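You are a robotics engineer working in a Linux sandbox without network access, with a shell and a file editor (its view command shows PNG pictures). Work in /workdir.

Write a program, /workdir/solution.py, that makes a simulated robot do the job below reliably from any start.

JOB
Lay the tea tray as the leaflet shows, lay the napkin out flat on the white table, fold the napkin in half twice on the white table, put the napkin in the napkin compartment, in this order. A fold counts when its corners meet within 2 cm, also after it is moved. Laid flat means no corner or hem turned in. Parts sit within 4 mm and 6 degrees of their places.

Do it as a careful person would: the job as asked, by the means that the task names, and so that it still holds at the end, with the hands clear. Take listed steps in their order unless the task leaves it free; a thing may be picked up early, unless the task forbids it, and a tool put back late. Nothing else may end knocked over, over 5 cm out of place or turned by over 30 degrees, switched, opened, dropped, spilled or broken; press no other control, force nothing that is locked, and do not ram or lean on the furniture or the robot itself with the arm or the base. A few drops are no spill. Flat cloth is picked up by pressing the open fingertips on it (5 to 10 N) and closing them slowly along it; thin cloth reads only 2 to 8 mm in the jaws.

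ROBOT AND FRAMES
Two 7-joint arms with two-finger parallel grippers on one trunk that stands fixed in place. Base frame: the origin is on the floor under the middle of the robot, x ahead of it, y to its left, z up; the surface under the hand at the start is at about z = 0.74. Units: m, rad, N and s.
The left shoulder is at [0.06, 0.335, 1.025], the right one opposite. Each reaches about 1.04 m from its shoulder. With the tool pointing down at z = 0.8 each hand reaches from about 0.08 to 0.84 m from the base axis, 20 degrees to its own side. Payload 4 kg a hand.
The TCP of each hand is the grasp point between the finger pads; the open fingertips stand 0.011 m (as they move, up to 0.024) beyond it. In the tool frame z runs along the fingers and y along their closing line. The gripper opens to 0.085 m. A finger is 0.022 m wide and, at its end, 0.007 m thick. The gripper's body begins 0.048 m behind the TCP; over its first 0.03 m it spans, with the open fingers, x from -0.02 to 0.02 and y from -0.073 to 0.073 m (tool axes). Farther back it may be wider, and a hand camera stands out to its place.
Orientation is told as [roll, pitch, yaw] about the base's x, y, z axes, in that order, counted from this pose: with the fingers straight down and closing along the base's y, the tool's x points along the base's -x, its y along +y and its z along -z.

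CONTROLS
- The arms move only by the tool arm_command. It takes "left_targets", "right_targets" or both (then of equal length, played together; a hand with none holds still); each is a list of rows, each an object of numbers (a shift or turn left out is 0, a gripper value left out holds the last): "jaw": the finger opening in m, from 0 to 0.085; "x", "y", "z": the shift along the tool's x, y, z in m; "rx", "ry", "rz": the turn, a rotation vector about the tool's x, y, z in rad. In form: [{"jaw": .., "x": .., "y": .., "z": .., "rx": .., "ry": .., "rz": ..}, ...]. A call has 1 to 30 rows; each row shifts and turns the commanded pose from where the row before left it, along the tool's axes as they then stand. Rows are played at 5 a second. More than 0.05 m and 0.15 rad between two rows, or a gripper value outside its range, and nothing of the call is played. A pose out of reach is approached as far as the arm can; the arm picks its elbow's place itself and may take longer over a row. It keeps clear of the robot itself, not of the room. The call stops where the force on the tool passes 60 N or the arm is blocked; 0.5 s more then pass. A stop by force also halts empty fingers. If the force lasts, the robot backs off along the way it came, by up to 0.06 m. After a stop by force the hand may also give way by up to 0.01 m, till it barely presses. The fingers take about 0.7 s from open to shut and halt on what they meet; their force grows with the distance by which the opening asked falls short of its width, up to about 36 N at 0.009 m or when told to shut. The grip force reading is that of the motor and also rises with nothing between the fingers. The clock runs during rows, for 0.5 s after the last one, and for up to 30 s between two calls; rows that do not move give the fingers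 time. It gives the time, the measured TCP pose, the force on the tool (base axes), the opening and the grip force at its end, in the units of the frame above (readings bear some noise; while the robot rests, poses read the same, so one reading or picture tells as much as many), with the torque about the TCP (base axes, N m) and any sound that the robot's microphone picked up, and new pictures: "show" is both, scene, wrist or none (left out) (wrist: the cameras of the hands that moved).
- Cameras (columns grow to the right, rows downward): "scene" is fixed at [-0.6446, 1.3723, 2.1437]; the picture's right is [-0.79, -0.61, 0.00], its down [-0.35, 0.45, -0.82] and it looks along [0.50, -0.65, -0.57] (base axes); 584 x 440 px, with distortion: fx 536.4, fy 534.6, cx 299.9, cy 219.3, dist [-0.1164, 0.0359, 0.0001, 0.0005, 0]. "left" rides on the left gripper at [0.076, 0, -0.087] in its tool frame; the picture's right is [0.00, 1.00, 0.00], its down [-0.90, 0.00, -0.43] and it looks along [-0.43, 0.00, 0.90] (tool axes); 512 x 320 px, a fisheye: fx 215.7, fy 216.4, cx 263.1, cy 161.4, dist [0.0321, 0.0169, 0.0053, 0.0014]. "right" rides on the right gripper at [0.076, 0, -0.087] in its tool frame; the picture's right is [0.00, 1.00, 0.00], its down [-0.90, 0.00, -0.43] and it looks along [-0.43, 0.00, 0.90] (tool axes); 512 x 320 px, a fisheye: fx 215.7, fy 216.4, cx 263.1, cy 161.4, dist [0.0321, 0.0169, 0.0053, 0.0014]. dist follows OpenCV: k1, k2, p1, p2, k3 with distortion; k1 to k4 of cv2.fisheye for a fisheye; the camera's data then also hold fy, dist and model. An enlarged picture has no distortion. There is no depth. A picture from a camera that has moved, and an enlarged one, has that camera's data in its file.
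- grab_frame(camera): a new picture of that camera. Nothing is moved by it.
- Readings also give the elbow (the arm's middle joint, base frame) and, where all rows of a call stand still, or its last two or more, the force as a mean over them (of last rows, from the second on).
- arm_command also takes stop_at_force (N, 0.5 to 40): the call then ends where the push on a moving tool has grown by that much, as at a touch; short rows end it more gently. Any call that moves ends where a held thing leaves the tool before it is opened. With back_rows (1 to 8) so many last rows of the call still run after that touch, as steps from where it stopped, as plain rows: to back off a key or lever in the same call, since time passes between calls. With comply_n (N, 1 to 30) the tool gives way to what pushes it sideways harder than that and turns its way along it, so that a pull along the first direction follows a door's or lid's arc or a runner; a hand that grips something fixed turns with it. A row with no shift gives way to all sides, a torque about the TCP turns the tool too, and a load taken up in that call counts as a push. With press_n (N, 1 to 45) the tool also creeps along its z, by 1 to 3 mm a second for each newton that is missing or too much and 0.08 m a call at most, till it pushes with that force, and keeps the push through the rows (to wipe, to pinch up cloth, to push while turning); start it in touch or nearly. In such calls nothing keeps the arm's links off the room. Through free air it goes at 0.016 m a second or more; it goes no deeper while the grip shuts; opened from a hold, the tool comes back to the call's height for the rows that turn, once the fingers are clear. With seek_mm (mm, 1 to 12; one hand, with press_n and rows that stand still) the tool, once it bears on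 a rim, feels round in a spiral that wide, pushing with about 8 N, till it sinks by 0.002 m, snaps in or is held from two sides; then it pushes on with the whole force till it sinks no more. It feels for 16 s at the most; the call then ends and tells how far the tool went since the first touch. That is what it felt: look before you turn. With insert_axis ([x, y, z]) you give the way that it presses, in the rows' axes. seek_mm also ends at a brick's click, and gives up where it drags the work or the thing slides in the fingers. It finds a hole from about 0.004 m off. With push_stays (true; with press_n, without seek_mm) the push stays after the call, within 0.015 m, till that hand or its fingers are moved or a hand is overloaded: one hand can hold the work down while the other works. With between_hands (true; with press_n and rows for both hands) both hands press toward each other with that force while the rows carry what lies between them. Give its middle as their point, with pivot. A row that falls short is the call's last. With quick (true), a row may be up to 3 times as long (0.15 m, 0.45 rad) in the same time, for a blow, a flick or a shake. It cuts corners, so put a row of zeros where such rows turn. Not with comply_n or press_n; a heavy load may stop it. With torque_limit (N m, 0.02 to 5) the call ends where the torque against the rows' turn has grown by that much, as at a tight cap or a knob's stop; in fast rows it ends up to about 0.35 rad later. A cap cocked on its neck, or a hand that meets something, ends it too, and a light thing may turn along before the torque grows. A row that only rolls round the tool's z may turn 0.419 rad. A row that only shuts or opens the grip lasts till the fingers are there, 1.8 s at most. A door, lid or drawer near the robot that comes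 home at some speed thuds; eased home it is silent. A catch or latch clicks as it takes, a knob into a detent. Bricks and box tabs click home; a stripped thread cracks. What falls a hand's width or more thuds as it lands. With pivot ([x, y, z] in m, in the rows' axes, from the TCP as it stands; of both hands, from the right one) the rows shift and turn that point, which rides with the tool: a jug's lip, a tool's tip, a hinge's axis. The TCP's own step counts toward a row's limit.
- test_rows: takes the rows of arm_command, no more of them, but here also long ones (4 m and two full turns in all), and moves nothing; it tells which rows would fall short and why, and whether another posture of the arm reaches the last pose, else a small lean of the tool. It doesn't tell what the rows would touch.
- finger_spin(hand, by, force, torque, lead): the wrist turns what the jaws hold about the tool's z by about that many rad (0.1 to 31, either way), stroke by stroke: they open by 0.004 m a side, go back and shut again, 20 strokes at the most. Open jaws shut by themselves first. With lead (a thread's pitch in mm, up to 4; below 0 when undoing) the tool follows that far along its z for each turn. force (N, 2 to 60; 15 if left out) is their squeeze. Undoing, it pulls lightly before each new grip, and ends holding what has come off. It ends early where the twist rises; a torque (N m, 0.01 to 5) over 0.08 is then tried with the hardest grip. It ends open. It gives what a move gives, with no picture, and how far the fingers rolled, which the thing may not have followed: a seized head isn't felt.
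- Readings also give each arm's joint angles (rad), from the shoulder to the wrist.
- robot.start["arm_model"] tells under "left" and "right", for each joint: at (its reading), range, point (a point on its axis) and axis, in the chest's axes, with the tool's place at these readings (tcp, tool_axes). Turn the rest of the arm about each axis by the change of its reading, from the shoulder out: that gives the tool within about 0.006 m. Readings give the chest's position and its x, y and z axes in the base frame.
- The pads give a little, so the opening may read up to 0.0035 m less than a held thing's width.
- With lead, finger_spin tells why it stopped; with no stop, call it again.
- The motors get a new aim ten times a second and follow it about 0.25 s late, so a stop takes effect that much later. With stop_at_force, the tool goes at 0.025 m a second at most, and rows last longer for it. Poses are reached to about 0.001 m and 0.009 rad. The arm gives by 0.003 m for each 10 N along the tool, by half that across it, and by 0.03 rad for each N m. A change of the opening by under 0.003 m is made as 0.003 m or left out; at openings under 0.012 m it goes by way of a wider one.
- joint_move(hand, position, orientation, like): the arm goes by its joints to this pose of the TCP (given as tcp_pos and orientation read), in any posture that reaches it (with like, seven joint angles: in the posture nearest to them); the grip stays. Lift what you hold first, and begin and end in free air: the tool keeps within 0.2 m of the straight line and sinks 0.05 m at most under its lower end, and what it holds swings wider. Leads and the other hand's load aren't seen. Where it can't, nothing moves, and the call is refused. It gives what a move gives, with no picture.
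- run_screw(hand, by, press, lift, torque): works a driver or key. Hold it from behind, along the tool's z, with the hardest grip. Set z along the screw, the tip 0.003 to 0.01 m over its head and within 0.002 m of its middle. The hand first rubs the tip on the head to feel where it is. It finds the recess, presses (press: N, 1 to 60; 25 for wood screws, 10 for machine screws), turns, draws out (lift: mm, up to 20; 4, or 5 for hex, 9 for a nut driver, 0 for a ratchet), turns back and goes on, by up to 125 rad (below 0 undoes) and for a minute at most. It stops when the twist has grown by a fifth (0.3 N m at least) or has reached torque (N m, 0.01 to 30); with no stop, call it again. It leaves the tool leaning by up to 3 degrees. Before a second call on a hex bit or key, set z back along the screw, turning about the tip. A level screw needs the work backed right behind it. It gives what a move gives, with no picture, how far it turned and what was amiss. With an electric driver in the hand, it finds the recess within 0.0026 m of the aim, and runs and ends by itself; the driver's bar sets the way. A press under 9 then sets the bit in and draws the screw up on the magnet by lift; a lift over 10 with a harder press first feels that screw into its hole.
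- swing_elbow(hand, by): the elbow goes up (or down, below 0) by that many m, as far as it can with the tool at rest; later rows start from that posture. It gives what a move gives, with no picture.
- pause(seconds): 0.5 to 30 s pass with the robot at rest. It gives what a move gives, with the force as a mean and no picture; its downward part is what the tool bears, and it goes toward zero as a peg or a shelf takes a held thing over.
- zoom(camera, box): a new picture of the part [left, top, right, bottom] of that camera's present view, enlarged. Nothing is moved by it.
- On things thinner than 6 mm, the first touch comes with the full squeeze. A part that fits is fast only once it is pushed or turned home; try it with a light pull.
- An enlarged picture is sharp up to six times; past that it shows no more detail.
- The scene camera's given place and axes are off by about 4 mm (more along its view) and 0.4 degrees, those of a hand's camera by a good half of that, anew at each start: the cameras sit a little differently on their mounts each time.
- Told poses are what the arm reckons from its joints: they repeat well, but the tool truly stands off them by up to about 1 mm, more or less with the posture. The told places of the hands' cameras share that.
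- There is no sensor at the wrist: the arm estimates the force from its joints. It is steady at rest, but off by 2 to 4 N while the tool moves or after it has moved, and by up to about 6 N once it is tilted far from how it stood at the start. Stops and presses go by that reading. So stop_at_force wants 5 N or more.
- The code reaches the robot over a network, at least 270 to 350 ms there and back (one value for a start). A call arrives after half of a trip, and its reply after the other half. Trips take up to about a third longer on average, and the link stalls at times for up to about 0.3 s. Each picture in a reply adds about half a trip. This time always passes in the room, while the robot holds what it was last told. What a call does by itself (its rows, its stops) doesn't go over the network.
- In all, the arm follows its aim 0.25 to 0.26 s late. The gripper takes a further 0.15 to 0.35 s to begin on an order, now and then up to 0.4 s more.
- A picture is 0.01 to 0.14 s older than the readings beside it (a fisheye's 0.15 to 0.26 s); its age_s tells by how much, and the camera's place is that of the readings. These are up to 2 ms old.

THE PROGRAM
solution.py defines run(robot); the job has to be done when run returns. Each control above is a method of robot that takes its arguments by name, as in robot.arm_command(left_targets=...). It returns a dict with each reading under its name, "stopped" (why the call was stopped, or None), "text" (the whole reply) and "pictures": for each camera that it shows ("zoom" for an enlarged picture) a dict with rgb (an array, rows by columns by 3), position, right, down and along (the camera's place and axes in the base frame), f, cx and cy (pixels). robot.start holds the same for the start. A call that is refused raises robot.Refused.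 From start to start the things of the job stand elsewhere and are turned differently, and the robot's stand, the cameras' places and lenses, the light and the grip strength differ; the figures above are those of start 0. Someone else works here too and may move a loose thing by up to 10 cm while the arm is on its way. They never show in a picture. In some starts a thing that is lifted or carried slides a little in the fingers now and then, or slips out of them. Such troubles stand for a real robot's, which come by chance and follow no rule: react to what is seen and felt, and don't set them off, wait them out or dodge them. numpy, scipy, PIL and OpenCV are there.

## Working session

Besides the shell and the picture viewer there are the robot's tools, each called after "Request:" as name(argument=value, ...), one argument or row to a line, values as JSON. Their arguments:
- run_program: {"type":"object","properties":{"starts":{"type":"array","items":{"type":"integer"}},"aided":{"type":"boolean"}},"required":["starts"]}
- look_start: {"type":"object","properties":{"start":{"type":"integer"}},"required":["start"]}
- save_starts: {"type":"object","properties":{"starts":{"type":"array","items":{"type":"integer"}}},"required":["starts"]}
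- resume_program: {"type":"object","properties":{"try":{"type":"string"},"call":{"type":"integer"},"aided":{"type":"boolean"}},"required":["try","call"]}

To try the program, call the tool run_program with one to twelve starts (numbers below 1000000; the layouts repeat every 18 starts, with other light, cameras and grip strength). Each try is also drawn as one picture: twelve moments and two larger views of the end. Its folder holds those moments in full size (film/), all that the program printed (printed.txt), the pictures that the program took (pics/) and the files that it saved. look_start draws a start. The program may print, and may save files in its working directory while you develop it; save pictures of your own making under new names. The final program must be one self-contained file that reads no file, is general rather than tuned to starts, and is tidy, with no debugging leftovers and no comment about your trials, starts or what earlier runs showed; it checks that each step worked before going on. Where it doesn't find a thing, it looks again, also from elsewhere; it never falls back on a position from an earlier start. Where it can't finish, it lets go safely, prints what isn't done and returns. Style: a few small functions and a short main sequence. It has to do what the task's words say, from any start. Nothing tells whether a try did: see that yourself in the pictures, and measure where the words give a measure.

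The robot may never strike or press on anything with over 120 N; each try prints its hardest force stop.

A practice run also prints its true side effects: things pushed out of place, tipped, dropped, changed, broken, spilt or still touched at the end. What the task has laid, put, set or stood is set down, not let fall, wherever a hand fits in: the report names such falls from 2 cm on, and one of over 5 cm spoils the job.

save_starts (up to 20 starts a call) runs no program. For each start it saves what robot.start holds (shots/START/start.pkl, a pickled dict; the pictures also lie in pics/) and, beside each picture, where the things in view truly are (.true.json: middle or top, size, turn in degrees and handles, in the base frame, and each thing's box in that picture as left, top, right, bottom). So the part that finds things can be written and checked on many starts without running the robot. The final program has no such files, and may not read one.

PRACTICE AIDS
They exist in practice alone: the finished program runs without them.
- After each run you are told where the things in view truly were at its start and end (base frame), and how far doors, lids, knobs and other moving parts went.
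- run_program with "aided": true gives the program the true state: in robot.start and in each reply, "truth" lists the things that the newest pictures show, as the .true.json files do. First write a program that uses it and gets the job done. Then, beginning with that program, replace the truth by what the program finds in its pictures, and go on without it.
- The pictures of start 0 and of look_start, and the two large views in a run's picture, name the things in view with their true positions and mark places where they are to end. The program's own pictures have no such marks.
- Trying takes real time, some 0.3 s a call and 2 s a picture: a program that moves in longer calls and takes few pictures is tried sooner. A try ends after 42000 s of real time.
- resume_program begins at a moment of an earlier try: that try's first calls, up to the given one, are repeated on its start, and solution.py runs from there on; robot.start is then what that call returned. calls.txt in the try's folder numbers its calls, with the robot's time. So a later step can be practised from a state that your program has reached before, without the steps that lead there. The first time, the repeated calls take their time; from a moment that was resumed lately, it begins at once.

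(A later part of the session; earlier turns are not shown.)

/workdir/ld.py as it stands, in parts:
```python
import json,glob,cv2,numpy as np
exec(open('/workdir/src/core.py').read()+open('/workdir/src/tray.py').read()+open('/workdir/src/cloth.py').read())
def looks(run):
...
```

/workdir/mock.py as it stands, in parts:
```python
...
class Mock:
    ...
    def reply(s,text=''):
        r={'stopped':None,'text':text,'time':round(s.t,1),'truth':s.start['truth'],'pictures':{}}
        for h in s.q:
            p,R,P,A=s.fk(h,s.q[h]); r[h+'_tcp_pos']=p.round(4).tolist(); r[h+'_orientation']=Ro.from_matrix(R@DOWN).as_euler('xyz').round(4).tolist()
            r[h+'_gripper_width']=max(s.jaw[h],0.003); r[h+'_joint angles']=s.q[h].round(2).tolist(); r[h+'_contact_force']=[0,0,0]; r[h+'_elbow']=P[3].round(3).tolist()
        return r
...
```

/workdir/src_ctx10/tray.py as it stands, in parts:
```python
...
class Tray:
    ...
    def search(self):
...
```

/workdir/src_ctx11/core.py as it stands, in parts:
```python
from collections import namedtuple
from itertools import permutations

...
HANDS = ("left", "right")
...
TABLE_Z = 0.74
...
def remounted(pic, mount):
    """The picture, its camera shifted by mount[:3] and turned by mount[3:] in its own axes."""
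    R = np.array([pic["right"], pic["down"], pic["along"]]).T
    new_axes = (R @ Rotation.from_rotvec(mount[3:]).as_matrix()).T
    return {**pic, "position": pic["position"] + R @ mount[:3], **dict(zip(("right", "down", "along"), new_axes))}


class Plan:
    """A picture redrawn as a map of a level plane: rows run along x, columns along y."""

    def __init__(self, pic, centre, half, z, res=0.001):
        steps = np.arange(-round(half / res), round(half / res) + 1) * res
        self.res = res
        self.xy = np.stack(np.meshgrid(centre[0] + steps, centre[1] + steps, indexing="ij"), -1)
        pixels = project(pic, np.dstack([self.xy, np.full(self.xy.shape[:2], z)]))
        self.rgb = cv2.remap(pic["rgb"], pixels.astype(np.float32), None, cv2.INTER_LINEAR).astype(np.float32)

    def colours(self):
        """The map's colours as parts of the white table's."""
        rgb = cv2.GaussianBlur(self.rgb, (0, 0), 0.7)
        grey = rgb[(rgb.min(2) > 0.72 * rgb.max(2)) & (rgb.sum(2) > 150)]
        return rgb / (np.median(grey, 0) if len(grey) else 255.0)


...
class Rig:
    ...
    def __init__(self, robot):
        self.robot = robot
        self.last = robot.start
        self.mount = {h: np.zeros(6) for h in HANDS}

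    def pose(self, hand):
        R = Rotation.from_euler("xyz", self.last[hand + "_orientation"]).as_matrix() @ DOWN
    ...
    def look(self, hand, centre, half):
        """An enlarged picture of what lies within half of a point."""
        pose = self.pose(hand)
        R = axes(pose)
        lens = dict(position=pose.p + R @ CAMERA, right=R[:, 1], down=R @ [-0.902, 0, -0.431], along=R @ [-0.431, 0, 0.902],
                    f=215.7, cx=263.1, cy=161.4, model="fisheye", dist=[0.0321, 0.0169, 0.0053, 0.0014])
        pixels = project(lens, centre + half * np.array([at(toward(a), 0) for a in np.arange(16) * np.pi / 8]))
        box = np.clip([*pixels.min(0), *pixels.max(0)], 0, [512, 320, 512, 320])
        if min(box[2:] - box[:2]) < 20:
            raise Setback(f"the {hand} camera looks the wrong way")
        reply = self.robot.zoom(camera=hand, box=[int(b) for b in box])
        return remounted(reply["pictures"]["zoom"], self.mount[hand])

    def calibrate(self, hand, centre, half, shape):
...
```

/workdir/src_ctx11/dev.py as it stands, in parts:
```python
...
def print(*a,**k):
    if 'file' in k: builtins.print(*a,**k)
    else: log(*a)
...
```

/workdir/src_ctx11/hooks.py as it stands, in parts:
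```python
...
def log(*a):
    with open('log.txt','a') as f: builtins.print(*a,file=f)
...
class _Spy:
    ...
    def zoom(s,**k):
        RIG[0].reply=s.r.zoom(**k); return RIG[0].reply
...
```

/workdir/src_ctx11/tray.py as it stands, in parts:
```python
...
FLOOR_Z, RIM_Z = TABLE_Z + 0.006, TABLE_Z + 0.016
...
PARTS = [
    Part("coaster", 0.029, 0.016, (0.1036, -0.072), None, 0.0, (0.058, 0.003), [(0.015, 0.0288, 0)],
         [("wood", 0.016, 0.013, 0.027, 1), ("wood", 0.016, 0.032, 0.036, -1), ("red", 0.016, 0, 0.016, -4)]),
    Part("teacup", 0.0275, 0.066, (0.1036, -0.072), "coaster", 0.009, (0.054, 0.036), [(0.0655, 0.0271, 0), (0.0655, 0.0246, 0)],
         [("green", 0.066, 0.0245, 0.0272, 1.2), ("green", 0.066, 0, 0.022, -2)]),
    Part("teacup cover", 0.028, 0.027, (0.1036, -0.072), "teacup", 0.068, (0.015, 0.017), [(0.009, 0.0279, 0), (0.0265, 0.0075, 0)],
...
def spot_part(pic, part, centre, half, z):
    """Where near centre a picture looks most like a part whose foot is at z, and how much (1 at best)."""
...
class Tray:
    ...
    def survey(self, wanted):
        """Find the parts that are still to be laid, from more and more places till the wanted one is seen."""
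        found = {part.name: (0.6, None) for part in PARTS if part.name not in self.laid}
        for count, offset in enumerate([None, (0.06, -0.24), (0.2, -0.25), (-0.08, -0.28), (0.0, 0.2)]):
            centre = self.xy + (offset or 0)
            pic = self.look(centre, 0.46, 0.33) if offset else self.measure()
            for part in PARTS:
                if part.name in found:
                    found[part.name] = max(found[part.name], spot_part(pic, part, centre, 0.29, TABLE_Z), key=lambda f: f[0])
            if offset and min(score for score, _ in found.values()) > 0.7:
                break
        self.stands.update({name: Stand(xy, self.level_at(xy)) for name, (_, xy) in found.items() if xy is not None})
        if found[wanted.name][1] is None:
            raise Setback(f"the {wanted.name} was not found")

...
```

```bash
cd /workdir && cp -r src src_ctx12 && nproc && free -g | head -2 && for s in 109 112 114 117 120 123 108 113 122 118 119 124; do echo "== $s"; grep -h 'tr \|CHECK\|DONE\|FLAT' runs/069_start$s/log.txt | sed -E 's/, /,/g; s/ +/ /g' | awk '/tr fold2/{n++; if(n>1 && n<5) next} !/tr fold2/{n=0} {print}' | cut -c1-125 | head -15; done | head -120
```

```text
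2
               total        used        free      shared  buff/cache   available
Mem:               3           0           3           0           0           3
== 109
FLAT real 1995
 tr fold2 jaws 1.9 1.9 B-A [0,-2,3] C-D [0,-5,1] D [0,0,11]
 tr fold2 jaws 1.9 2.4 B-A [1,1,0] C-D [0,-5,2] D [-3,2,10] A-D [1,-15,18] S 23
 tr let right jaws 1.9 30.5 B-A [1,1,1] C-D [0,-5,1] D [-3,3,10] A-D [-1,-16,17] S 23
 tr let left jaws 30.0 30.5 B-A [3,4,-1] C-D [0,-4,0] D [-5,3,8] A-D [-1,-6,1] S 6
CHECK [2.5,0.2,2.1,2.3] leeway 0.0 SPREAD 6 x [-1,2,0,0] y [-3,1,-1,3] z [9,8,8,8]
 tr stow jaws 2.9 85.2 B-A [6,3,0] C-D [-1,0,1] D [0,0,16] A-D [-2,2,6] S 9
 tr stow jaws 2.9 4.3 B-A [6,2,0] C-D [-1,1,1] D [0,-3,16] A-D [-2,3,6] S 9
 tr stow jaws 2.9 4.1 B-A [6,2,0] C-D [-1,0,1] D [60,-4,182] A-D [-2,3,6] S 9
 tr stow jaws 2.9 4.1 B-A [6,2,1] C-D [-1,1,1] D [202,-414,183] A-D [-2,3,6] S 9
 tr stow jaws 3.1 4.1 B-A [6,2,0] C-D [-1,0,1] D [102,-413,28] A-D [-2,2,6] S 8
 tr let right jaws 3.1 30.0 B-A [7,3,0] C-D [-1,0,1] D [102,-411,27] A-D [-3,2,6] S 9
 tr let left jaws 30.5 0.0 B-A [3,5,-3] C-D [-2,0,1] D [97,-403,8] A-D [-2,0,5] S 7
CHECK [3.8,1.3,8.0,13.0] leeway 0.0 SPREAD 7 x [-1,2,-1,0] y [-2,5,-2,-2] z [10,9,8,7]
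== 112
== 114
FLAT real 2097
 tr fold2 jaws 1.9 1.9 B-A [4,10,-12] C-D [7,0,1] D [0,0,1]
 tr fold2 jaws 1.5 1.9 B-A [0,-9,-15] C-D [6,1,0] D [-3,-1,1] A-D [7,-8,30] S 32
 tr let right jaws 1.5 30.1 B-A [0,-9,-15] C-D [6,1,0] D [-3,-1,1] A-D [7,-8,30] S 32
 tr let left jaws 29.5 30.1 B-A [3,-5,-4] C-D [6,0,0] D [-3,0,1] A-D [1,-4,9] S 11
CHECK [3.7,0.9,1.9,4.7] leeway 0.0 SPREAD 11 x [-2,1,3,-3] y [-1,-6,3,3] z [10,6,1,1]
 tr stow jaws 3.1 85.3 B-A [5,0,-2] C-D [2,4,4] D [0,0,16] A-D [-7,0,4] S 10
 tr stow jaws 3.1 5.6 B-A [5,0,-3] C-D [2,4,5] D [0,-2,16] A-D [-7,0,5] S 10
 tr stow jaws 3.1 5.6 B-A [6,0,-2] C-D [2,3,5] D [61,-2,183] A-D [-7,0,4] S 10
 tr stow jaws 3.1 5.3 B-A [6,0,-2] C-D [2,4,4] D [203,-411,184] A-D [-7,0,4] S 10
 tr stow jaws 3.7 5.9 B-A [5,1,-3] C-D [2,3,5] D [104,-410,28] A-D [-7,-1,5] S 10
 tr let right jaws 3.1 30.1 B-A [6,0,-3] C-D [2,4,5] D [103,-408,27] A-D [-8,0,5] S 11
 tr let left jaws 30.4 0.0 B-A [9,4,0] C-D [4,8,1] D [99,-401,6] A-D [-11,-4,1] S 19
CHECK [9.2,-2.6,22.4,13.0] leeway 0.0 SPREAD 10 x [-4,-1,4,1] y [0,-2,5,-3] z [11,7,7,6]
FLAT real 3528
== 117
FLAT real 1817
 tr fold2 jaws 2.5 2.2 B-A [4,2,-1] C-D [1,-1,1] D [0,0,1]
 tr fold2 jaws 2.2 2.2 B-A [3,-3,-5] C-D [2,-1,1] D [-3,-3,1] A-D [9,-9,33] S 35
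 tr let right jaws 2.2 29.9 B-A [4,-3,-5] C-D [2,-1,1] D [-3,-3,1] A-D [8,-9,33] S 35
 tr let left jaws 29.9 29.9 B-A [3,-2,-4] C-D [1,-1,1] D [-3,-3,1] A-D [4,-2,7] S 9
CHECK [1.9,-0.2,2.9,2.1] leeway 0.0 SPREAD 9 x [1,4,-2,-3] y [0,-2,1,2] z [8,4,2,1]
 tr stow jaws 3.2 85.3 B-A [5,0,-2] C-D [0,2,2] D [0,0,21] A-D [-3,2,5] S 6
 tr stow jaws 3.2 8.6 B-A [5,1,-2] C-D [0,1,3] D [0,0,20] A-D [-3,1,6] S 7
 tr stow jaws 3.2 3.2 B-A [6,1,-2] C-D [0,1,2] D [60,-1,186] A-D [-4,1,5] S 6
 tr stow jaws 3.2 3.2 B-A [6,0,-1] C-D [0,2,2] D [196,-364,185] A-D [-4,2,5] S 7
 tr stow jaws 3.2 3.6 B-A [5,1,-1] C-D [0,1,2] D [96,-362,30] A-D [-3,1,5] S 6
 tr let right jaws 3.2 30.2 B-A [5,0,-2] C-D [0,2,2] D [97,-361,30] A-D [-4,2,5] S 7
 tr let left jaws 29.9 0.0 B-A [4,-1,-4] C-D [3,3,0] D [93,-352,7] A-D [1,3,6] S 7
CHECK [-0.7,-1.3,1.9,4.2] leeway 0.0 SPREAD 7 x [-1,3,1,-2] y [1,0,1,-2] z [13,9,7,7]
DONE real 2509
== 120
FLAT real 2582
 tr fold2 jaws 1.9 1.9 B-A [1,-7,9] C-D [-5,-10,2] D [0,0,1]
 tr fold2 jaws 1.9 2.3 B-A [5,4,7] C-D [-3,-8,2] D [-8,1,1] A-D [-7,-14,22] S 31
 tr let right jaws 1.9 30.4 B-A [4,5,8] C-D [-4,-8,2] D [-8,1,1] A-D [-8,-15,22] S 32
 tr let left jaws 30.0 30.4 B-A [7,12,-6] C-D [-5,-7,1] D [-8,1,1] A-D [-12,-12,7] S 18
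CHECK [8.2,2.6,2.9,7.7] leeway 0.0 SPREAD 18 x [-7,1,1,6] y [-7,5,-2,5] z [8,2,2,1]
 tr stow jaws 2.7 85.1 B-A [13,10,8] C-D [-4,-2,1] D [0,0,18] A-D [-19,-8,-2] S 21
 tr stow jaws 2.7 2.3 B-A [13,9,8] C-D [-4,-1,0] D [0,-2,18] A-D [-19,-7,-2] S 20
 tr stow jaws 2.7 2.3 B-A [14,10,9] C-D [-4,-1,0] D [59,-2,185] A-D [-19,-8,-3] S 21
 tr stow jaws 2.7 2.3 B-A [14,10,8] C-D [-4,-1,0] D [198,-557,184] A-D [-19,-8,-3] S 21
 tr stow jaws 2.7 2.3 B-A [13,10,8] C-D [-4,-2,0] D [97,-556,29] A-D [-18,-8,-3] S 20
 tr let right jaws 2.7 30.4 B-A [13,10,8] C-D [-4,-2,0] D [97,-555,28] A-D [-19,-8,-2] S 21
 tr let left jaws 30.0 0.0 B-A [10,12,-6] C-D [1,1,1] D [93,-546,7] A-D [-12,-8,6] S 17
CHECK [10.6,-3.3,17.8,14.3] leeway 0.0 SPREAD 17 x [-9,1,5,4] y [-7,5,2,1] z [12,8,8,7]
FLAT real 4027
== 123
FLAT real 4252
 tr fold2 jaws 2.0 2.0 B-A [-5,7,-7] C-D [8,11,2] D [0,0,1]
 tr fold2 jaws 2.0 2.0 B-A [-7,-5,-10] C-D [5,16,3] D [-4,2,1] A-D [17,4,34] S 38
 tr let right jaws 2.0 29.9 B-A [-7,-5,-10] C-D [5,16,3] D [-4,2,1] A-D [16,4,34] S 38
 tr let left jaws 29.9 29.9 B-A [-3,-6,-1] C-D [5,16,0] D [-4,2,1] A-D [12,15,7] S 20
CHECK [4.7,2.7,1.1,5.2] leeway 0.0 SPREAD 20 x [6,3,-2,-7] y [5,-1,6,-10] z [8,7,1,1]
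 tr stow jaws 2.9 85.1 B-A [0,3,1] C-D [10,15,16] D [0,0,6] A-D [3,8,11] S 24
 tr stow jaws 2.9 3.3 B-A [0,3,1] C-D [11,15,15] D [-1,-2,6] A-D [4,8,11] S 24
 tr stow jaws 2.9 2.9 B-A [-1,2,1] C-D [11,16,16] D [59,-3,171] A-D [4,9,11] S 25
 tr stow jaws 2.9 2.9 B-A [-1,2,2] C-D [11,16,16] D [199,-409,171] A-D [4,9,11] S 25
 tr stow jaws 2.9 3.3 B-A [0,2,2] C-D [11,16,16] D [99,-409,17] A-D [4,9,11] S 25
 tr let right jaws 2.9 29.9 B-A [-1,2,2] C-D [10,16,16] D [99,-408,17] A-D [4,9,11] S 25
 tr let left jaws 29.9 0.0 B-A [-5,-1,0] C-D [8,24,1] D [99,-406,7] A-D [9,17,9] S 25
CHECK [0.5,-0.1,7.6,6.5] leeway 0.0 SPREAD 26 x [3,-1,4,-5] y [3,2,9,-15] z [14,14,8,7]
DONE real 4913
== 108
FLAT real 2246
 tr fold2 jaws 2.0 2.0 B-A [3,5,-6] C-D [3,1,4] D [0,0,1]
 tr fold2 jaws 2.0 2.0 B-A [1,-5,-9] C-D [2,0,7] D [-2,-1,1] A-D [5,-7,30] S 31
 tr let right jaws 2.0 29.9 B-A [0,-5,-9] C-D [2,0,7] D [-3,-1,1] A-D [5,-8,30] S 31
 tr let left jaws 29.9 29.9 B-A [4,-2,0] C-D [3,1,3] D [-4,-1,1] A-D [2,0,4] S 7
CHECK [4.0,1.5,1.1,3.1] leeway 0.0 SPREAD 7 x [-1,3,0,-3] y [0,-2,1,0] z [5,5,4,1]
 tr stow jaws 3.2 85.3 B-A [5,-1,-3] C-D [3,2,3] D [0,0,20] A-D [-4,2,5] S 7
 tr stow jaws 3.2 4.1 B-A [5,-1,-3] C-D [3,3,3] D [0,-2,20] A-D [-4,2,5] S 7
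 tr stow jaws 3.2 3.5 B-A [5,-1,-3] C-D [3,2,3] D [61,-3,185] A-D [-4,2,6] S 8
 tr stow jaws 3.2 3.5 B-A [6,0,-3] C-D [2,2,3] D [199,-499,186] A-D [-5,1,5] S 7
 tr stow jaws 3.2 4.1 B-A [5,-1,-3] C-D [3,2,3] D [99,-500,30] A-D [-4,2,5] S 7
 tr let right jaws 3.2 29.9 B-A [5,-1,-3] C-D [3,3,3] D [99,-500,29] A-D [-4,2,6] S 8
 tr let left jaws 29.9 0.0 B-A [1,-1,-1] C-D [2,8,2] D [94,-496,6] A-D [-3,6,3] S 8
CHECK [5.8,1.3,9.9,9.5] leeway 0.0 SPREAD 8 x [-2,-1,3,1] y [1,1,3,-5] z [9,8,8,7]
DONE real 2917
== 113
FLAT real 4210
 tr fold2 jaws 2.1 2.1 B-A [1,-2,3] C-D [0,-4,1] D [0,0,1]
 tr fold2 jaws 2.1 2.4 B-A [1,0,1] C-D [1,-3,1] D [-1,2,1] A-D [7,-12,30] S 34
 tr let right jaws 2.1 30.3 B-A [1,1,1] C-D [1,-3,1] D [-1,2,1] A-D [6,-13,30] S 34
 tr let left jaws 30.0 30.3 B-A [4,4,-6] C-D [0,-2,1] D [-2,0,1] A-D [2,0,7] S 8
CHECK [4.7,2.2,1.2,2.5] leeway 0.0 SPREAD 8 x [0,4,-2,-2] y [-1,4,-3,-1] z [8,2,2,1]
 tr stow jaws 3.3 85.2 B-A [6,3,1] C-D [-2,4,5] D [0,0,9] A-D [-5,6,9] S 13
 tr stow jaws 3.3 3.3 B-A [5,2,2] C-D [-2,4,5] D [1,-3,9] A-D [-5,6,9] S 14
 tr stow jaws 3.3 3.3 B-A [5,3,2] C-D [-2,3,5] D [61,-4,176] A-D [-5,5,9] S 14
 tr stow jaws 3.3 3.3 B-A [5,3,1] C-D [-2,4,5] D [199,-500,173] A-D [-5,5,10] S 14
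 tr stow jaws 3.6 3.6 B-A [5,2,1] C-D [-1,4,5] D [100,-501,21] A-D [-5,6,10] S 14
 tr let right jaws 3.6 30.3 B-A [5,3,1] C-D [-2,4,5] D [100,-499,20] A-D [-5,5,10] S 14
 tr let left jaws 29.7 0.0 B-A [4,6,-3] C-D [-2,3,0] D [101,-490,7] A-D [-3,5,3] S 11
CHECK [2.5,-1.5,26.5,12.7] leeway 0.0 SPREAD 11 x [-2,2,-1,1] y [1,6,-3,-5] z [9,7,7,6]
== 122
FLAT real 2374
 tr fold2 jaws 8.8 2.0 B-A [-1,-6,6] C-D [-2,-9,6] D [0,0,1]
 tr fold2 jaws 8.0 2.0 B-A [-14,51,17] C-D [-1,-8,4] D [-5,-5,1]
 tr let right jaws 7.6 30.0 B-A [-12,54,19] C-D [-2,-8,4] D [-5,-5,1]
 tr let left jaws 29.6 30.0 B-A [-12,52,13] C-D [-2,-8,3] D [-5,-5,1]
CHECK [0.8,0.7,0.5,6.6] leeway 0.0 SPREAD 68 x [9,-3,-5,-3] y [-45,7,14,22] z [3,16,4,1]
 tr stow jaws 2.4 84.8 B-A [1,55,29] C-D [-3,-3,-2] D [0,0,22]
 tr stow jaws 2.4 3.2 B-A [9,45,29] C-D [-3,-3,-2] D [0,0,22] A-D [-5,-40,-22] S 54
```

```bash
cd /workdir && ls runs/069_start114/pics | grep -v json | tail -30 | tr '\n' ' '; for s in 114 117 120 124 118 119 122 109 108; do echo; echo "== $s"; ls runs/069_start$s/pics | grep -c '_left.png'; grep -c '   tr ' runs/069_start$s/log.txt; grep -n '   tr ' runs/069_start$s/log.txt | awk '{n++; if ($0 ~ /stow +jaws [0-9.]+ 8[0-9]/) print n, $0}' | sed -E 's/, /,/g; s/ +/ /g'; done
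```

```text
662_zoom.png 665_left.png 667_left.png 669_zoom.png 671_left.png 672_zoom.png 674_left.png 676_left.png 678_left.png 680_left.png 683_zoom.png 685_zoom.png 687_zoom.png 689_zoom.png 694_zoom.png 696_zoom.png 699_left.png 701_zoom.png 704_left.png 706_left.png 708_left.png 711_left.png 715_left.png 719_left.png 723_zoom.png 725_zoom.png 727_zoom.png 729_zoom.png 731_zoom.png 733_scene.png 
== 114
43
42
8 71: tr stow jaws 3.1 85.3 B-A [5,0,-2] C-D [2,4,4] D [0,0,16] A-D [-7,0,4] S 10
22 140: tr stow jaws 3.1 84.9 B-A [3,0,-2] C-D [-1,4,6] D [0,0,15] A-D [-7,1,6] S 9
36 210: tr stow jaws 2.5 85.3 B-A [-25,-2,-6] C-D [-5,8,10] D [0,0,-4] A-D [26,17,24] S 39

== 117
29
28
8 66: tr stow jaws 3.2 85.3 B-A [5,0,-2] C-D [0,2,2] D [0,0,21] A-D [-3,2,5] S 6
22 132: tr stow jaws 2.9 85.3 B-A [10,7,4] C-D [-4,-13,36] D [0,0,-16] A-D [-8,-17,35] S 40

== 120
29
28
8 87: tr stow jaws 2.7 85.1 B-A [13,10,8] C-D [-4,-2,1] D [0,0,18] A-D [-19,-8,-2] S 21
22 164: tr stow jaws 2.7 85.1 B-A [3,6,5] C-D [-27,-13,16] D [0,0,1] A-D [-20,-15,14] S 34

== 124
29
28
8 75: tr stow jaws 3.2 85.2 B-A [4,-16,-20] C-D [4,-1,-3] D [0,0,11] A-D [4,13,15] S 26
22 160: tr stow jaws 3.2 85.2 B-A [3,0,-1] C-D [-6,4,6] D [0,0,10] A-D [-9,1,5] S 10

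== 118
15
14
8 63: tr stow jaws 2.9 85.3 B-A [2,-14,-17] C-D [-1,0,1] D [0,0,23] A-D [-6,-2,0] S 24

== 119
8
7

== 122
15
14
8 84: tr stow jaws 2.4 84.8 B-A [1,55,29] C-D [-3,-3,-2] D [0,0,22]

== 109
15
14
8 73: tr stow jaws 2.9 85.2 B-A [6,3,0] C-D [-1,0,1] D [0,0,16] A-D [-2,2,6] S 9

== 108
29
28
8 79: tr stow jaws 3.2 85.3 B-A [5,-1,-3] C-D [3,2,3] D [0,0,20] A-D [-4,2,5] S 7
22 155: tr stow jaws 2.9 85.3 B-A [16,-4,-9] C-D [-3,2,4] D [0,0,16] A-D [-9,-1,2] S 19
```

```bash
cd /workdir && cat > tmp/gp.py <<'E'
import sys,glob,re,cv2,numpy as np
run=sys.argv[1]; kind=sys.argv[2]; skip=int(sys.argv[3]) if len(sys.argv)>3 else 0
tiles=[]
for d in sorted(glob.glob(f'runs/{run}_start*')):
    pics=sorted(glob.glob(d+'/pics/*_left.png'),key=lambda p:int(p.split('/')[-1].split('_')[0]))[1:]
    trs=[l for l in open(d+'/log.txt') if l.startswith('   tr ')]
    prev=''
    for k,l in enumerate(trs):
        tag=l.split()[1]
        if tag==kind and prev!=kind and k+skip<len(pics):
            im=cv2.imread(pics[k+skip])[120:320,140:390]; im=cv2.resize(im,None,fx=1.3,fy=1.3,interpolation=cv2.INTER_CUBIC)
            l=trs[k+skip]; s=re.search(r' S (\d+)',l)
            cv2.putText(im,d.split('start')[1]+' #%d S %s j %s'%(k,s.group(1) if s else '-',l.split()[3]),(3,14),0,0.5,(0,0,255),1)
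            tiles.append(im)
        prev=tag
while len(tiles)%5: tiles.append(0*tiles[0])
cv2.imwrite('tmp/a.png',np.vstack([np.hstack(tiles[i:i+5]) for i in range(0,len(tiles),5)]))
E
python3 tmp/gp.py 069 stow 0
```

```text
(no output)
```

View /workdir/tmp/a.png

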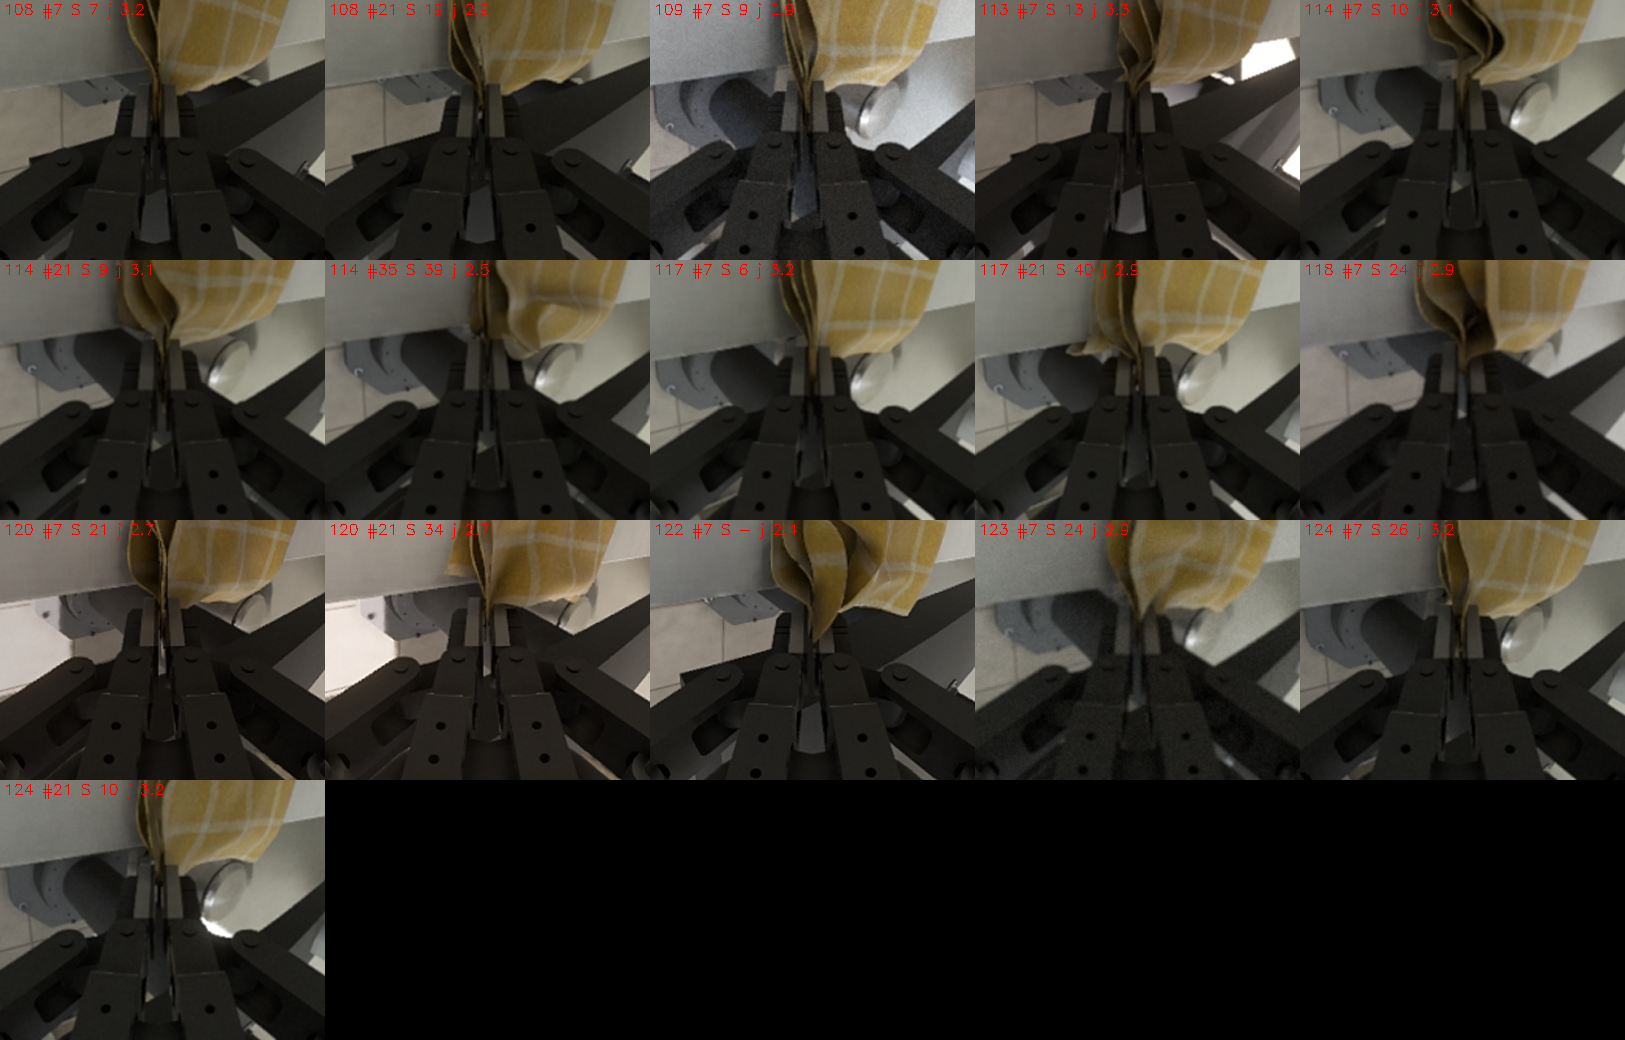

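```bash
cd /workdir && sed -i 's/\[120:320,140:390\]/[60:260,140:390]/' tmp/gp.py && python3 tmp/gp.py 069 stow 2
```

```text
(no output)
```

View /workdir/tmp/a.png

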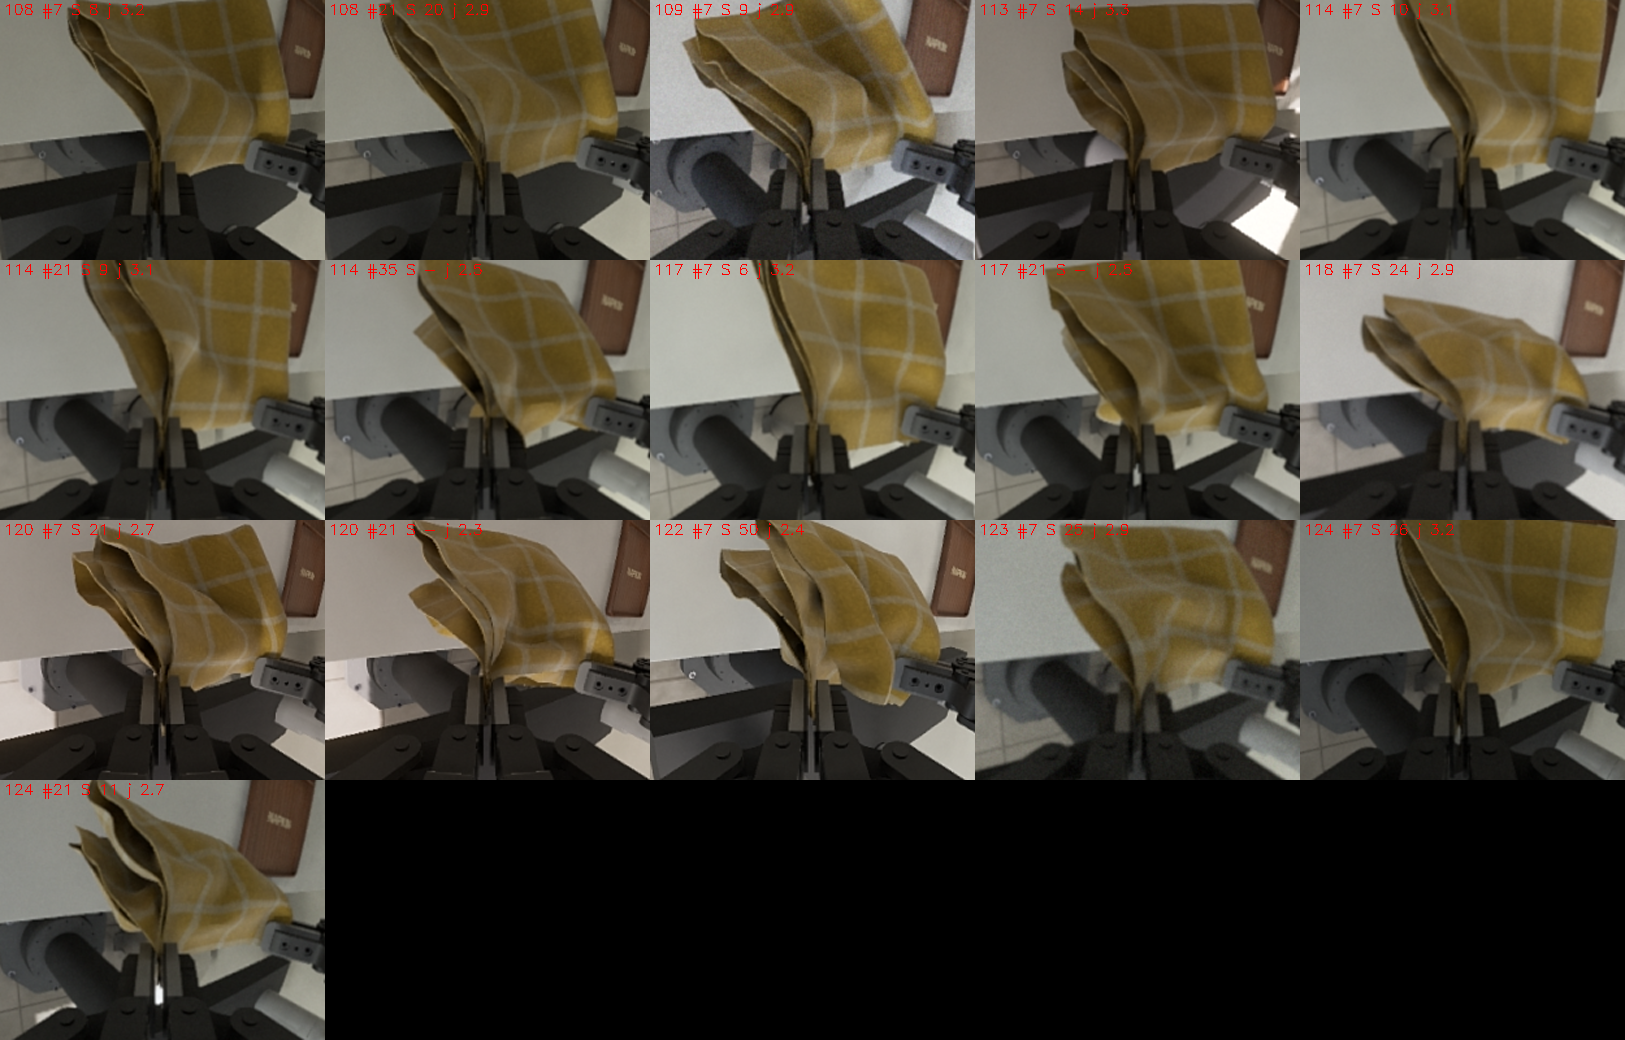

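```bash
cd /workdir && python3 - <<'E'
import re
def sub(f,a,b,n=1):
    s=open(f).read(); assert s.count(a)>=1,(f,a); 
    if n==1: assert s.count(a)==1,(f,a,s.count(a))
    open(f,'w').write(s.replace(a,b))
c='src/core.py'
sub(c,'from itertools import permutations','from itertools import cycle, permutations')
sub(c,'''class Plan:
    """A picture redrawn''','''def table_colour(rgb, guess, likeness):
    """The colour of the white table in a picture: of what has about the tint of a guess at it."""
    tint = rgb / guess
    grey = rgb[(tint.min(2) > likeness * tint.max(2)) & (rgb.sum(2) > 150)]
    return np.median(grey, 0) if len(grey) > 200 else guess


class Plan:
    """A picture redrawn''')
sub(c,'''        self.res = res
''','''        self.res, self.white = res, pic["white"]
''')
sub(c,'''        grey = rgb[(rgb.min(2) > 0.72 * rgb.max(2)) & (rgb.sum(2) > 150)]
        return rgb / (np.median(grey, 0) if len(grey) else 255.0)
''','''        return rgb / table_colour(rgb, self.white, 0.9)
''')
sub(c,'''        self.mount = {h: np.zeros(6) for h in HANDS}
''','''        self.mount = {h: np.zeros(6) for h in HANDS}
        self.white = {h: np.full(3, 150.0) for h in HANDS}
''')
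sub(c,'''        """An enlarged picture of what lies within half of a point."""''','''        """An enlarged picture of what lies within half of a point. A wide one also tells the table's colour."""''')
sub(c,'''        reply = self.robot.zoom(camera=hand, box=[int(b) for b in box])
        return remounted(reply["pictures"]["zoom"], self.mount[hand])
''','''        pic = self.robot.zoom(camera=hand, box=[int(b) for b in box])["pictures"]["zoom"]
        if half > 0.28:
            self.white[hand] = table_colour(pic["rgb"], np.full(3, 150.0), 0.72)
        return remounted({**pic, "white": self.white[hand]}, self.mount[hand])
''')
sub('src/tray.py','''        for count, offset in enumerate([None, (0.06, -0.24), (0.2, -0.25), (-0.08, -0.28), (0.0, 0.2)]):''','''        for offset in (None, (0.06, -0.24), (0.2, -0.25), (-0.08, -0.28), (0.0, 0.2)):''')
E
cat ld.py; cat > tmp/wt.py <<'E'
import sys,glob,json,cv2,numpy as np
exec(open('src/core.py').read())
for d in sorted(glob.glob('runs/069_start*')):
    white={'left':np.full(3,150.),'right':np.full(3,150.)}
    pics=sorted(glob.glob(d+'/pics/*_zoom.png'),key=lambda p:int(p.split('/')[-1].split('_')[0]))
    looks=[json.loads(l) for l in open(d+'/looks.jsonl')]
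    out=[];ws={'left':[],'right':[]}
    for p,l in zip(pics,looks):
        rgb=cv2.imread(p)[...,::-1]
        h=l['hand']
        if l['half']>0.28: white[h]=table_colour(rgb,np.full(3,150.),0.72); ws[h].append(white[h])
        pic={k:(np.array(v) if isinstance(v,list) else v) for k,v in l['cam'].items()}; pic['rgb']=np.ascontiguousarray(rgb); pic['white']=white[h]
        pl=Plan(pic,l['centre'],l['half']*1.1,l['centre'][2],0.001 if l['half']<0.1 else 0.002)
        im=cv2.GaussianBlur(pl.rgb,(0,0),0.7); grey=im[(im.min(2)>0.72*im.max(2))&(im.sum(2)>150)]
        old=np.median(grey,0) if len(grey) else np.full(3,255.); new=table_colour(im,white[h],0.9)
        r=old/new; out.append((r.max()/r.min()-1,l['k'],h,l['half'],np.round(old).astype(int).tolist(),np.round(new).astype(int).tolist()))
    out.sort(reverse=True)
    print(d[-3:],len(pics),len(looks),{h[0]:(np.round(np.min(np.array(w)[:,2]/np.array(w)[:,0]),2),np.round(np.max(np.array(w)[:,2]/np.array(w)[:,0]),2)) for h,w in ws.items() if w},'n>3%:',sum(o[0]>0.03 for o in out))
    for o in out[:2]: print('    %.2f'%o[0],*o[1:])
E
python3 tmp/wt.py 2>&1 | sed 's/np.float64//g'
```

```text
import json,glob,cv2,numpy as np
exec(open('/workdir/src/core.py').read()+open('/workdir/src/tray.py').read()+open('/workdir/src/cloth.py').read())
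def looks(run):
    L=[json.loads(l) for l in open(f'{run}/looks.jsonl')]
    Z=sorted(glob.glob(f'{run}/pics/*zoom.png'),key=lambda f:int(f.split('/')[-1].split('_')[0]))
    for d in L: d['file']=Z[d['k']-L[0]['k']+len(Z)-len(L)]; d['run']=run
    return L
def pic(d):
    p={k:(np.array(v) if isinstance(v,list) else v) for k,v in d['cam'].items()}; p['rgb']=cv2.imread(d['file'])[...,::-1].copy(); return p
108 125 125 {'l': ((0.88), (0.91)), 'r': ((0.86), (0.87))} n>3%: 1
    0.05 27 right 0.08 [80, 77, 70] [82, 79, 69]
    0.02 78 right 0.08 [88, 85, 76] [98, 95, 83]
109 122 122 {'l': ((0.98), (0.99)), 'r': ((1.0), (1.01))} n>3%: 4
    0.10 67 left 0.0725 [145, 139, 133] [186, 187, 187]
    0.08 74 left 0.05 [162, 158, 149] [177, 177, 175]
112 96 96 {'l': ((0.79), (0.81)), 'r': ((0.89), (0.91))} n>3%: 3
    0.23 40 left 0.1885 [156, 142, 127] [150, 150, 150]
    0.05 27 right 0.08 [86, 85, 78] [90, 88, 78]
113 132 132 {'l': ((0.87), (0.89)), 'r': ((0.76), (0.77))} n>3%: 10
    0.53 33 right 0.08 [63, 66, 71] [98, 85, 71]
    0.34 39 right 0.08 [77, 78, 77] [109, 96, 81]
114 156 156 {'l': ((0.91), (0.94)), 'r': ((0.89), (0.91))} n>3%: 3
    0.04 33 right 0.08 [86, 85, 79] [95, 93, 83]
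    0.04 27 right 0.08 [76, 75, 69] [77, 76, 67]
117 139 139 {'l': ((0.93), (0.95)), 'r': ((0.82), (0.83))} n>3%: 3
    0.11 80 right 0.08 [102, 98, 93] [116, 108, 95]
    0.11 37 right 0.08 [96, 92, 87] [111, 103, 90]
118 362 362 {'l': ((0.94), (0.96)), 'r': ((0.92), (0.93))} n>3%: 2
    0.04 27 right 0.08 [82, 79, 76] [85, 81, 76]
    0.04 33 right 0.08 [89, 85, 83] [100, 96, 89]
119 128 128 {'l': ((0.86), (0.87)), 'r': ((0.76), (0.78))} n>3%: 2
    0.11 33 right 0.08 [76, 69, 63] [85, 77, 63]
    0.05 40 left 0.1885 [157, 151, 138] [60, 58, 55]
120 129 129 {'l': ((0.86), (0.88)), 'r': ((0.84), (0.87))} n>3%: 3
    0.05 37 right 0.08 [104, 97, 88] [115, 107, 93]
    0.05 44 left 0.1885 [163, 154, 144] [190, 181, 176]
122 150 150 {'l': ((0.92), (0.94)), 'r': ((0.86), (0.87))} n>3%: 3
    0.07 37 right 0.08 [93, 89, 83] [104, 99, 87]
    0.06 89 right 0.08 [106, 103, 95] [117, 112, 98]
123 112 112 {'l': ((0.96), (0.97)), 'r': ((0.9), (0.91))} n>3%: 1
    0.04 27 right 0.08 [97, 96, 88] [102, 100, 89]
    0.03 96 left 0.18 [139, 139, 130] [142, 144, 136]
124 137 137 {'l': ((0.93), (0.96)), 'r': ((0.9), (0.91))} n>3%: 1
    0.03 31 right 0.08 [78, 76, 71] [81, 80, 72]
    0.03 121 left 0.18 [124, 123, 114] [125, 125, 118]
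```

```bash
cd /workdir && cat >> ld.py <<'E'
def pics(run):
    white={h:np.full(3,150.) for h in HANDS}
    for d in looks(run):
        p=pic(d)
        if d['half']>0.28: white[d['hand']]=table_colour(p['rgb'],np.full(3,150.),0.72)
        p['white']=white[d['hand']]
        yield d,p
E
cat > tmp/wt2.py <<'E'
from ld import *
import ld
new=Plan.colours
def old(self):
    rgb = cv2.GaussianBlur(self.rgb, (0, 0), 0.7)
    grey = rgb[(rgb.min(2) > 0.72 * rgb.max(2)) & (rgb.sum(2) > 150)]
    return rgb / (np.median(grey, 0) if len(grey) else 255.0)
res={p.name:[] for p in PARTS}
for run in sorted(glob.glob('runs/069_start*')):
    for d,p in pics(run):
        if d['hand']=='right' and d['half']==0.08:
            c=np.array(d['centre']); sc=[]
            Plan.colours=new
            cands=[(spot_part(p,q,c[:2],0.02,z)[0],i,z) for i,q in enumerate(PARTS) for z in (TABLE_Z,FLOOR_Z+q.seat)]
            s,i,z=max(cands); Plan.colours=old
            so=spot_part(p,PARTS[i],c[:2],0.02,z)[0]
            res[PARTS[i].name].append((round(s,2),round(so,2),run[-3:],d['k']))
for k,v in res.items(): print(k,len(v),sorted(v)[:4],'worst change',sorted(v,key=lambda r:r[0]-r[1])[0])
E
PYTHONPATH=.:$PYTHONPATH python3 tmp/wt2.py
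```

```text
coaster 26 [(0.85, 0.85, '113', 6), (1.0, 1.0, '108', 6), (1.0, 1.0, '108', 9), (1.0, 1.0, '109', 6)] worst change (1.0, 1.0, '108', 6)
teacup 24 [(1.04, 1.0, '117', 15), (1.05, 1.03, '122', 19), (1.07, 1.05, '123', 15), (1.08, 1.06, '113', 15)] worst change (1.11, 1.14, '119', 15)
teacup cover 34 [(1.0, 1.0, '108', 18), (1.0, 1.0, '108', 21), (1.0, 1.0, '108', 77), (1.0, 1.0, '108', 122)] worst change (1.0, 1.0, '108', 18)
sugar pot 25 [(1.06, 0.45, '119', 27), (1.06, 1.06, '112', 24), (1.06, 1.06, '119', 24), (1.07, 1.07, '114', 24)] worst change (1.16, 1.18, '109', 31)
sugar pot lid 39 [(1.0, 0.06, '113', 33), (1.0, 0.07, '113', 51), (1.0, 0.08, '113', 36), (1.0, 0.08, '113', 42)] worst change (1.0, 1.0, '108', 30)
creamer 33 [(0.78, 0.79, '122', 90), (0.81, 0.82, '123', 42), (0.81, 0.82, '124', 136), (0.82, 0.82, '109', 40)] worst change (0.82, 0.84, '109', 43)
```

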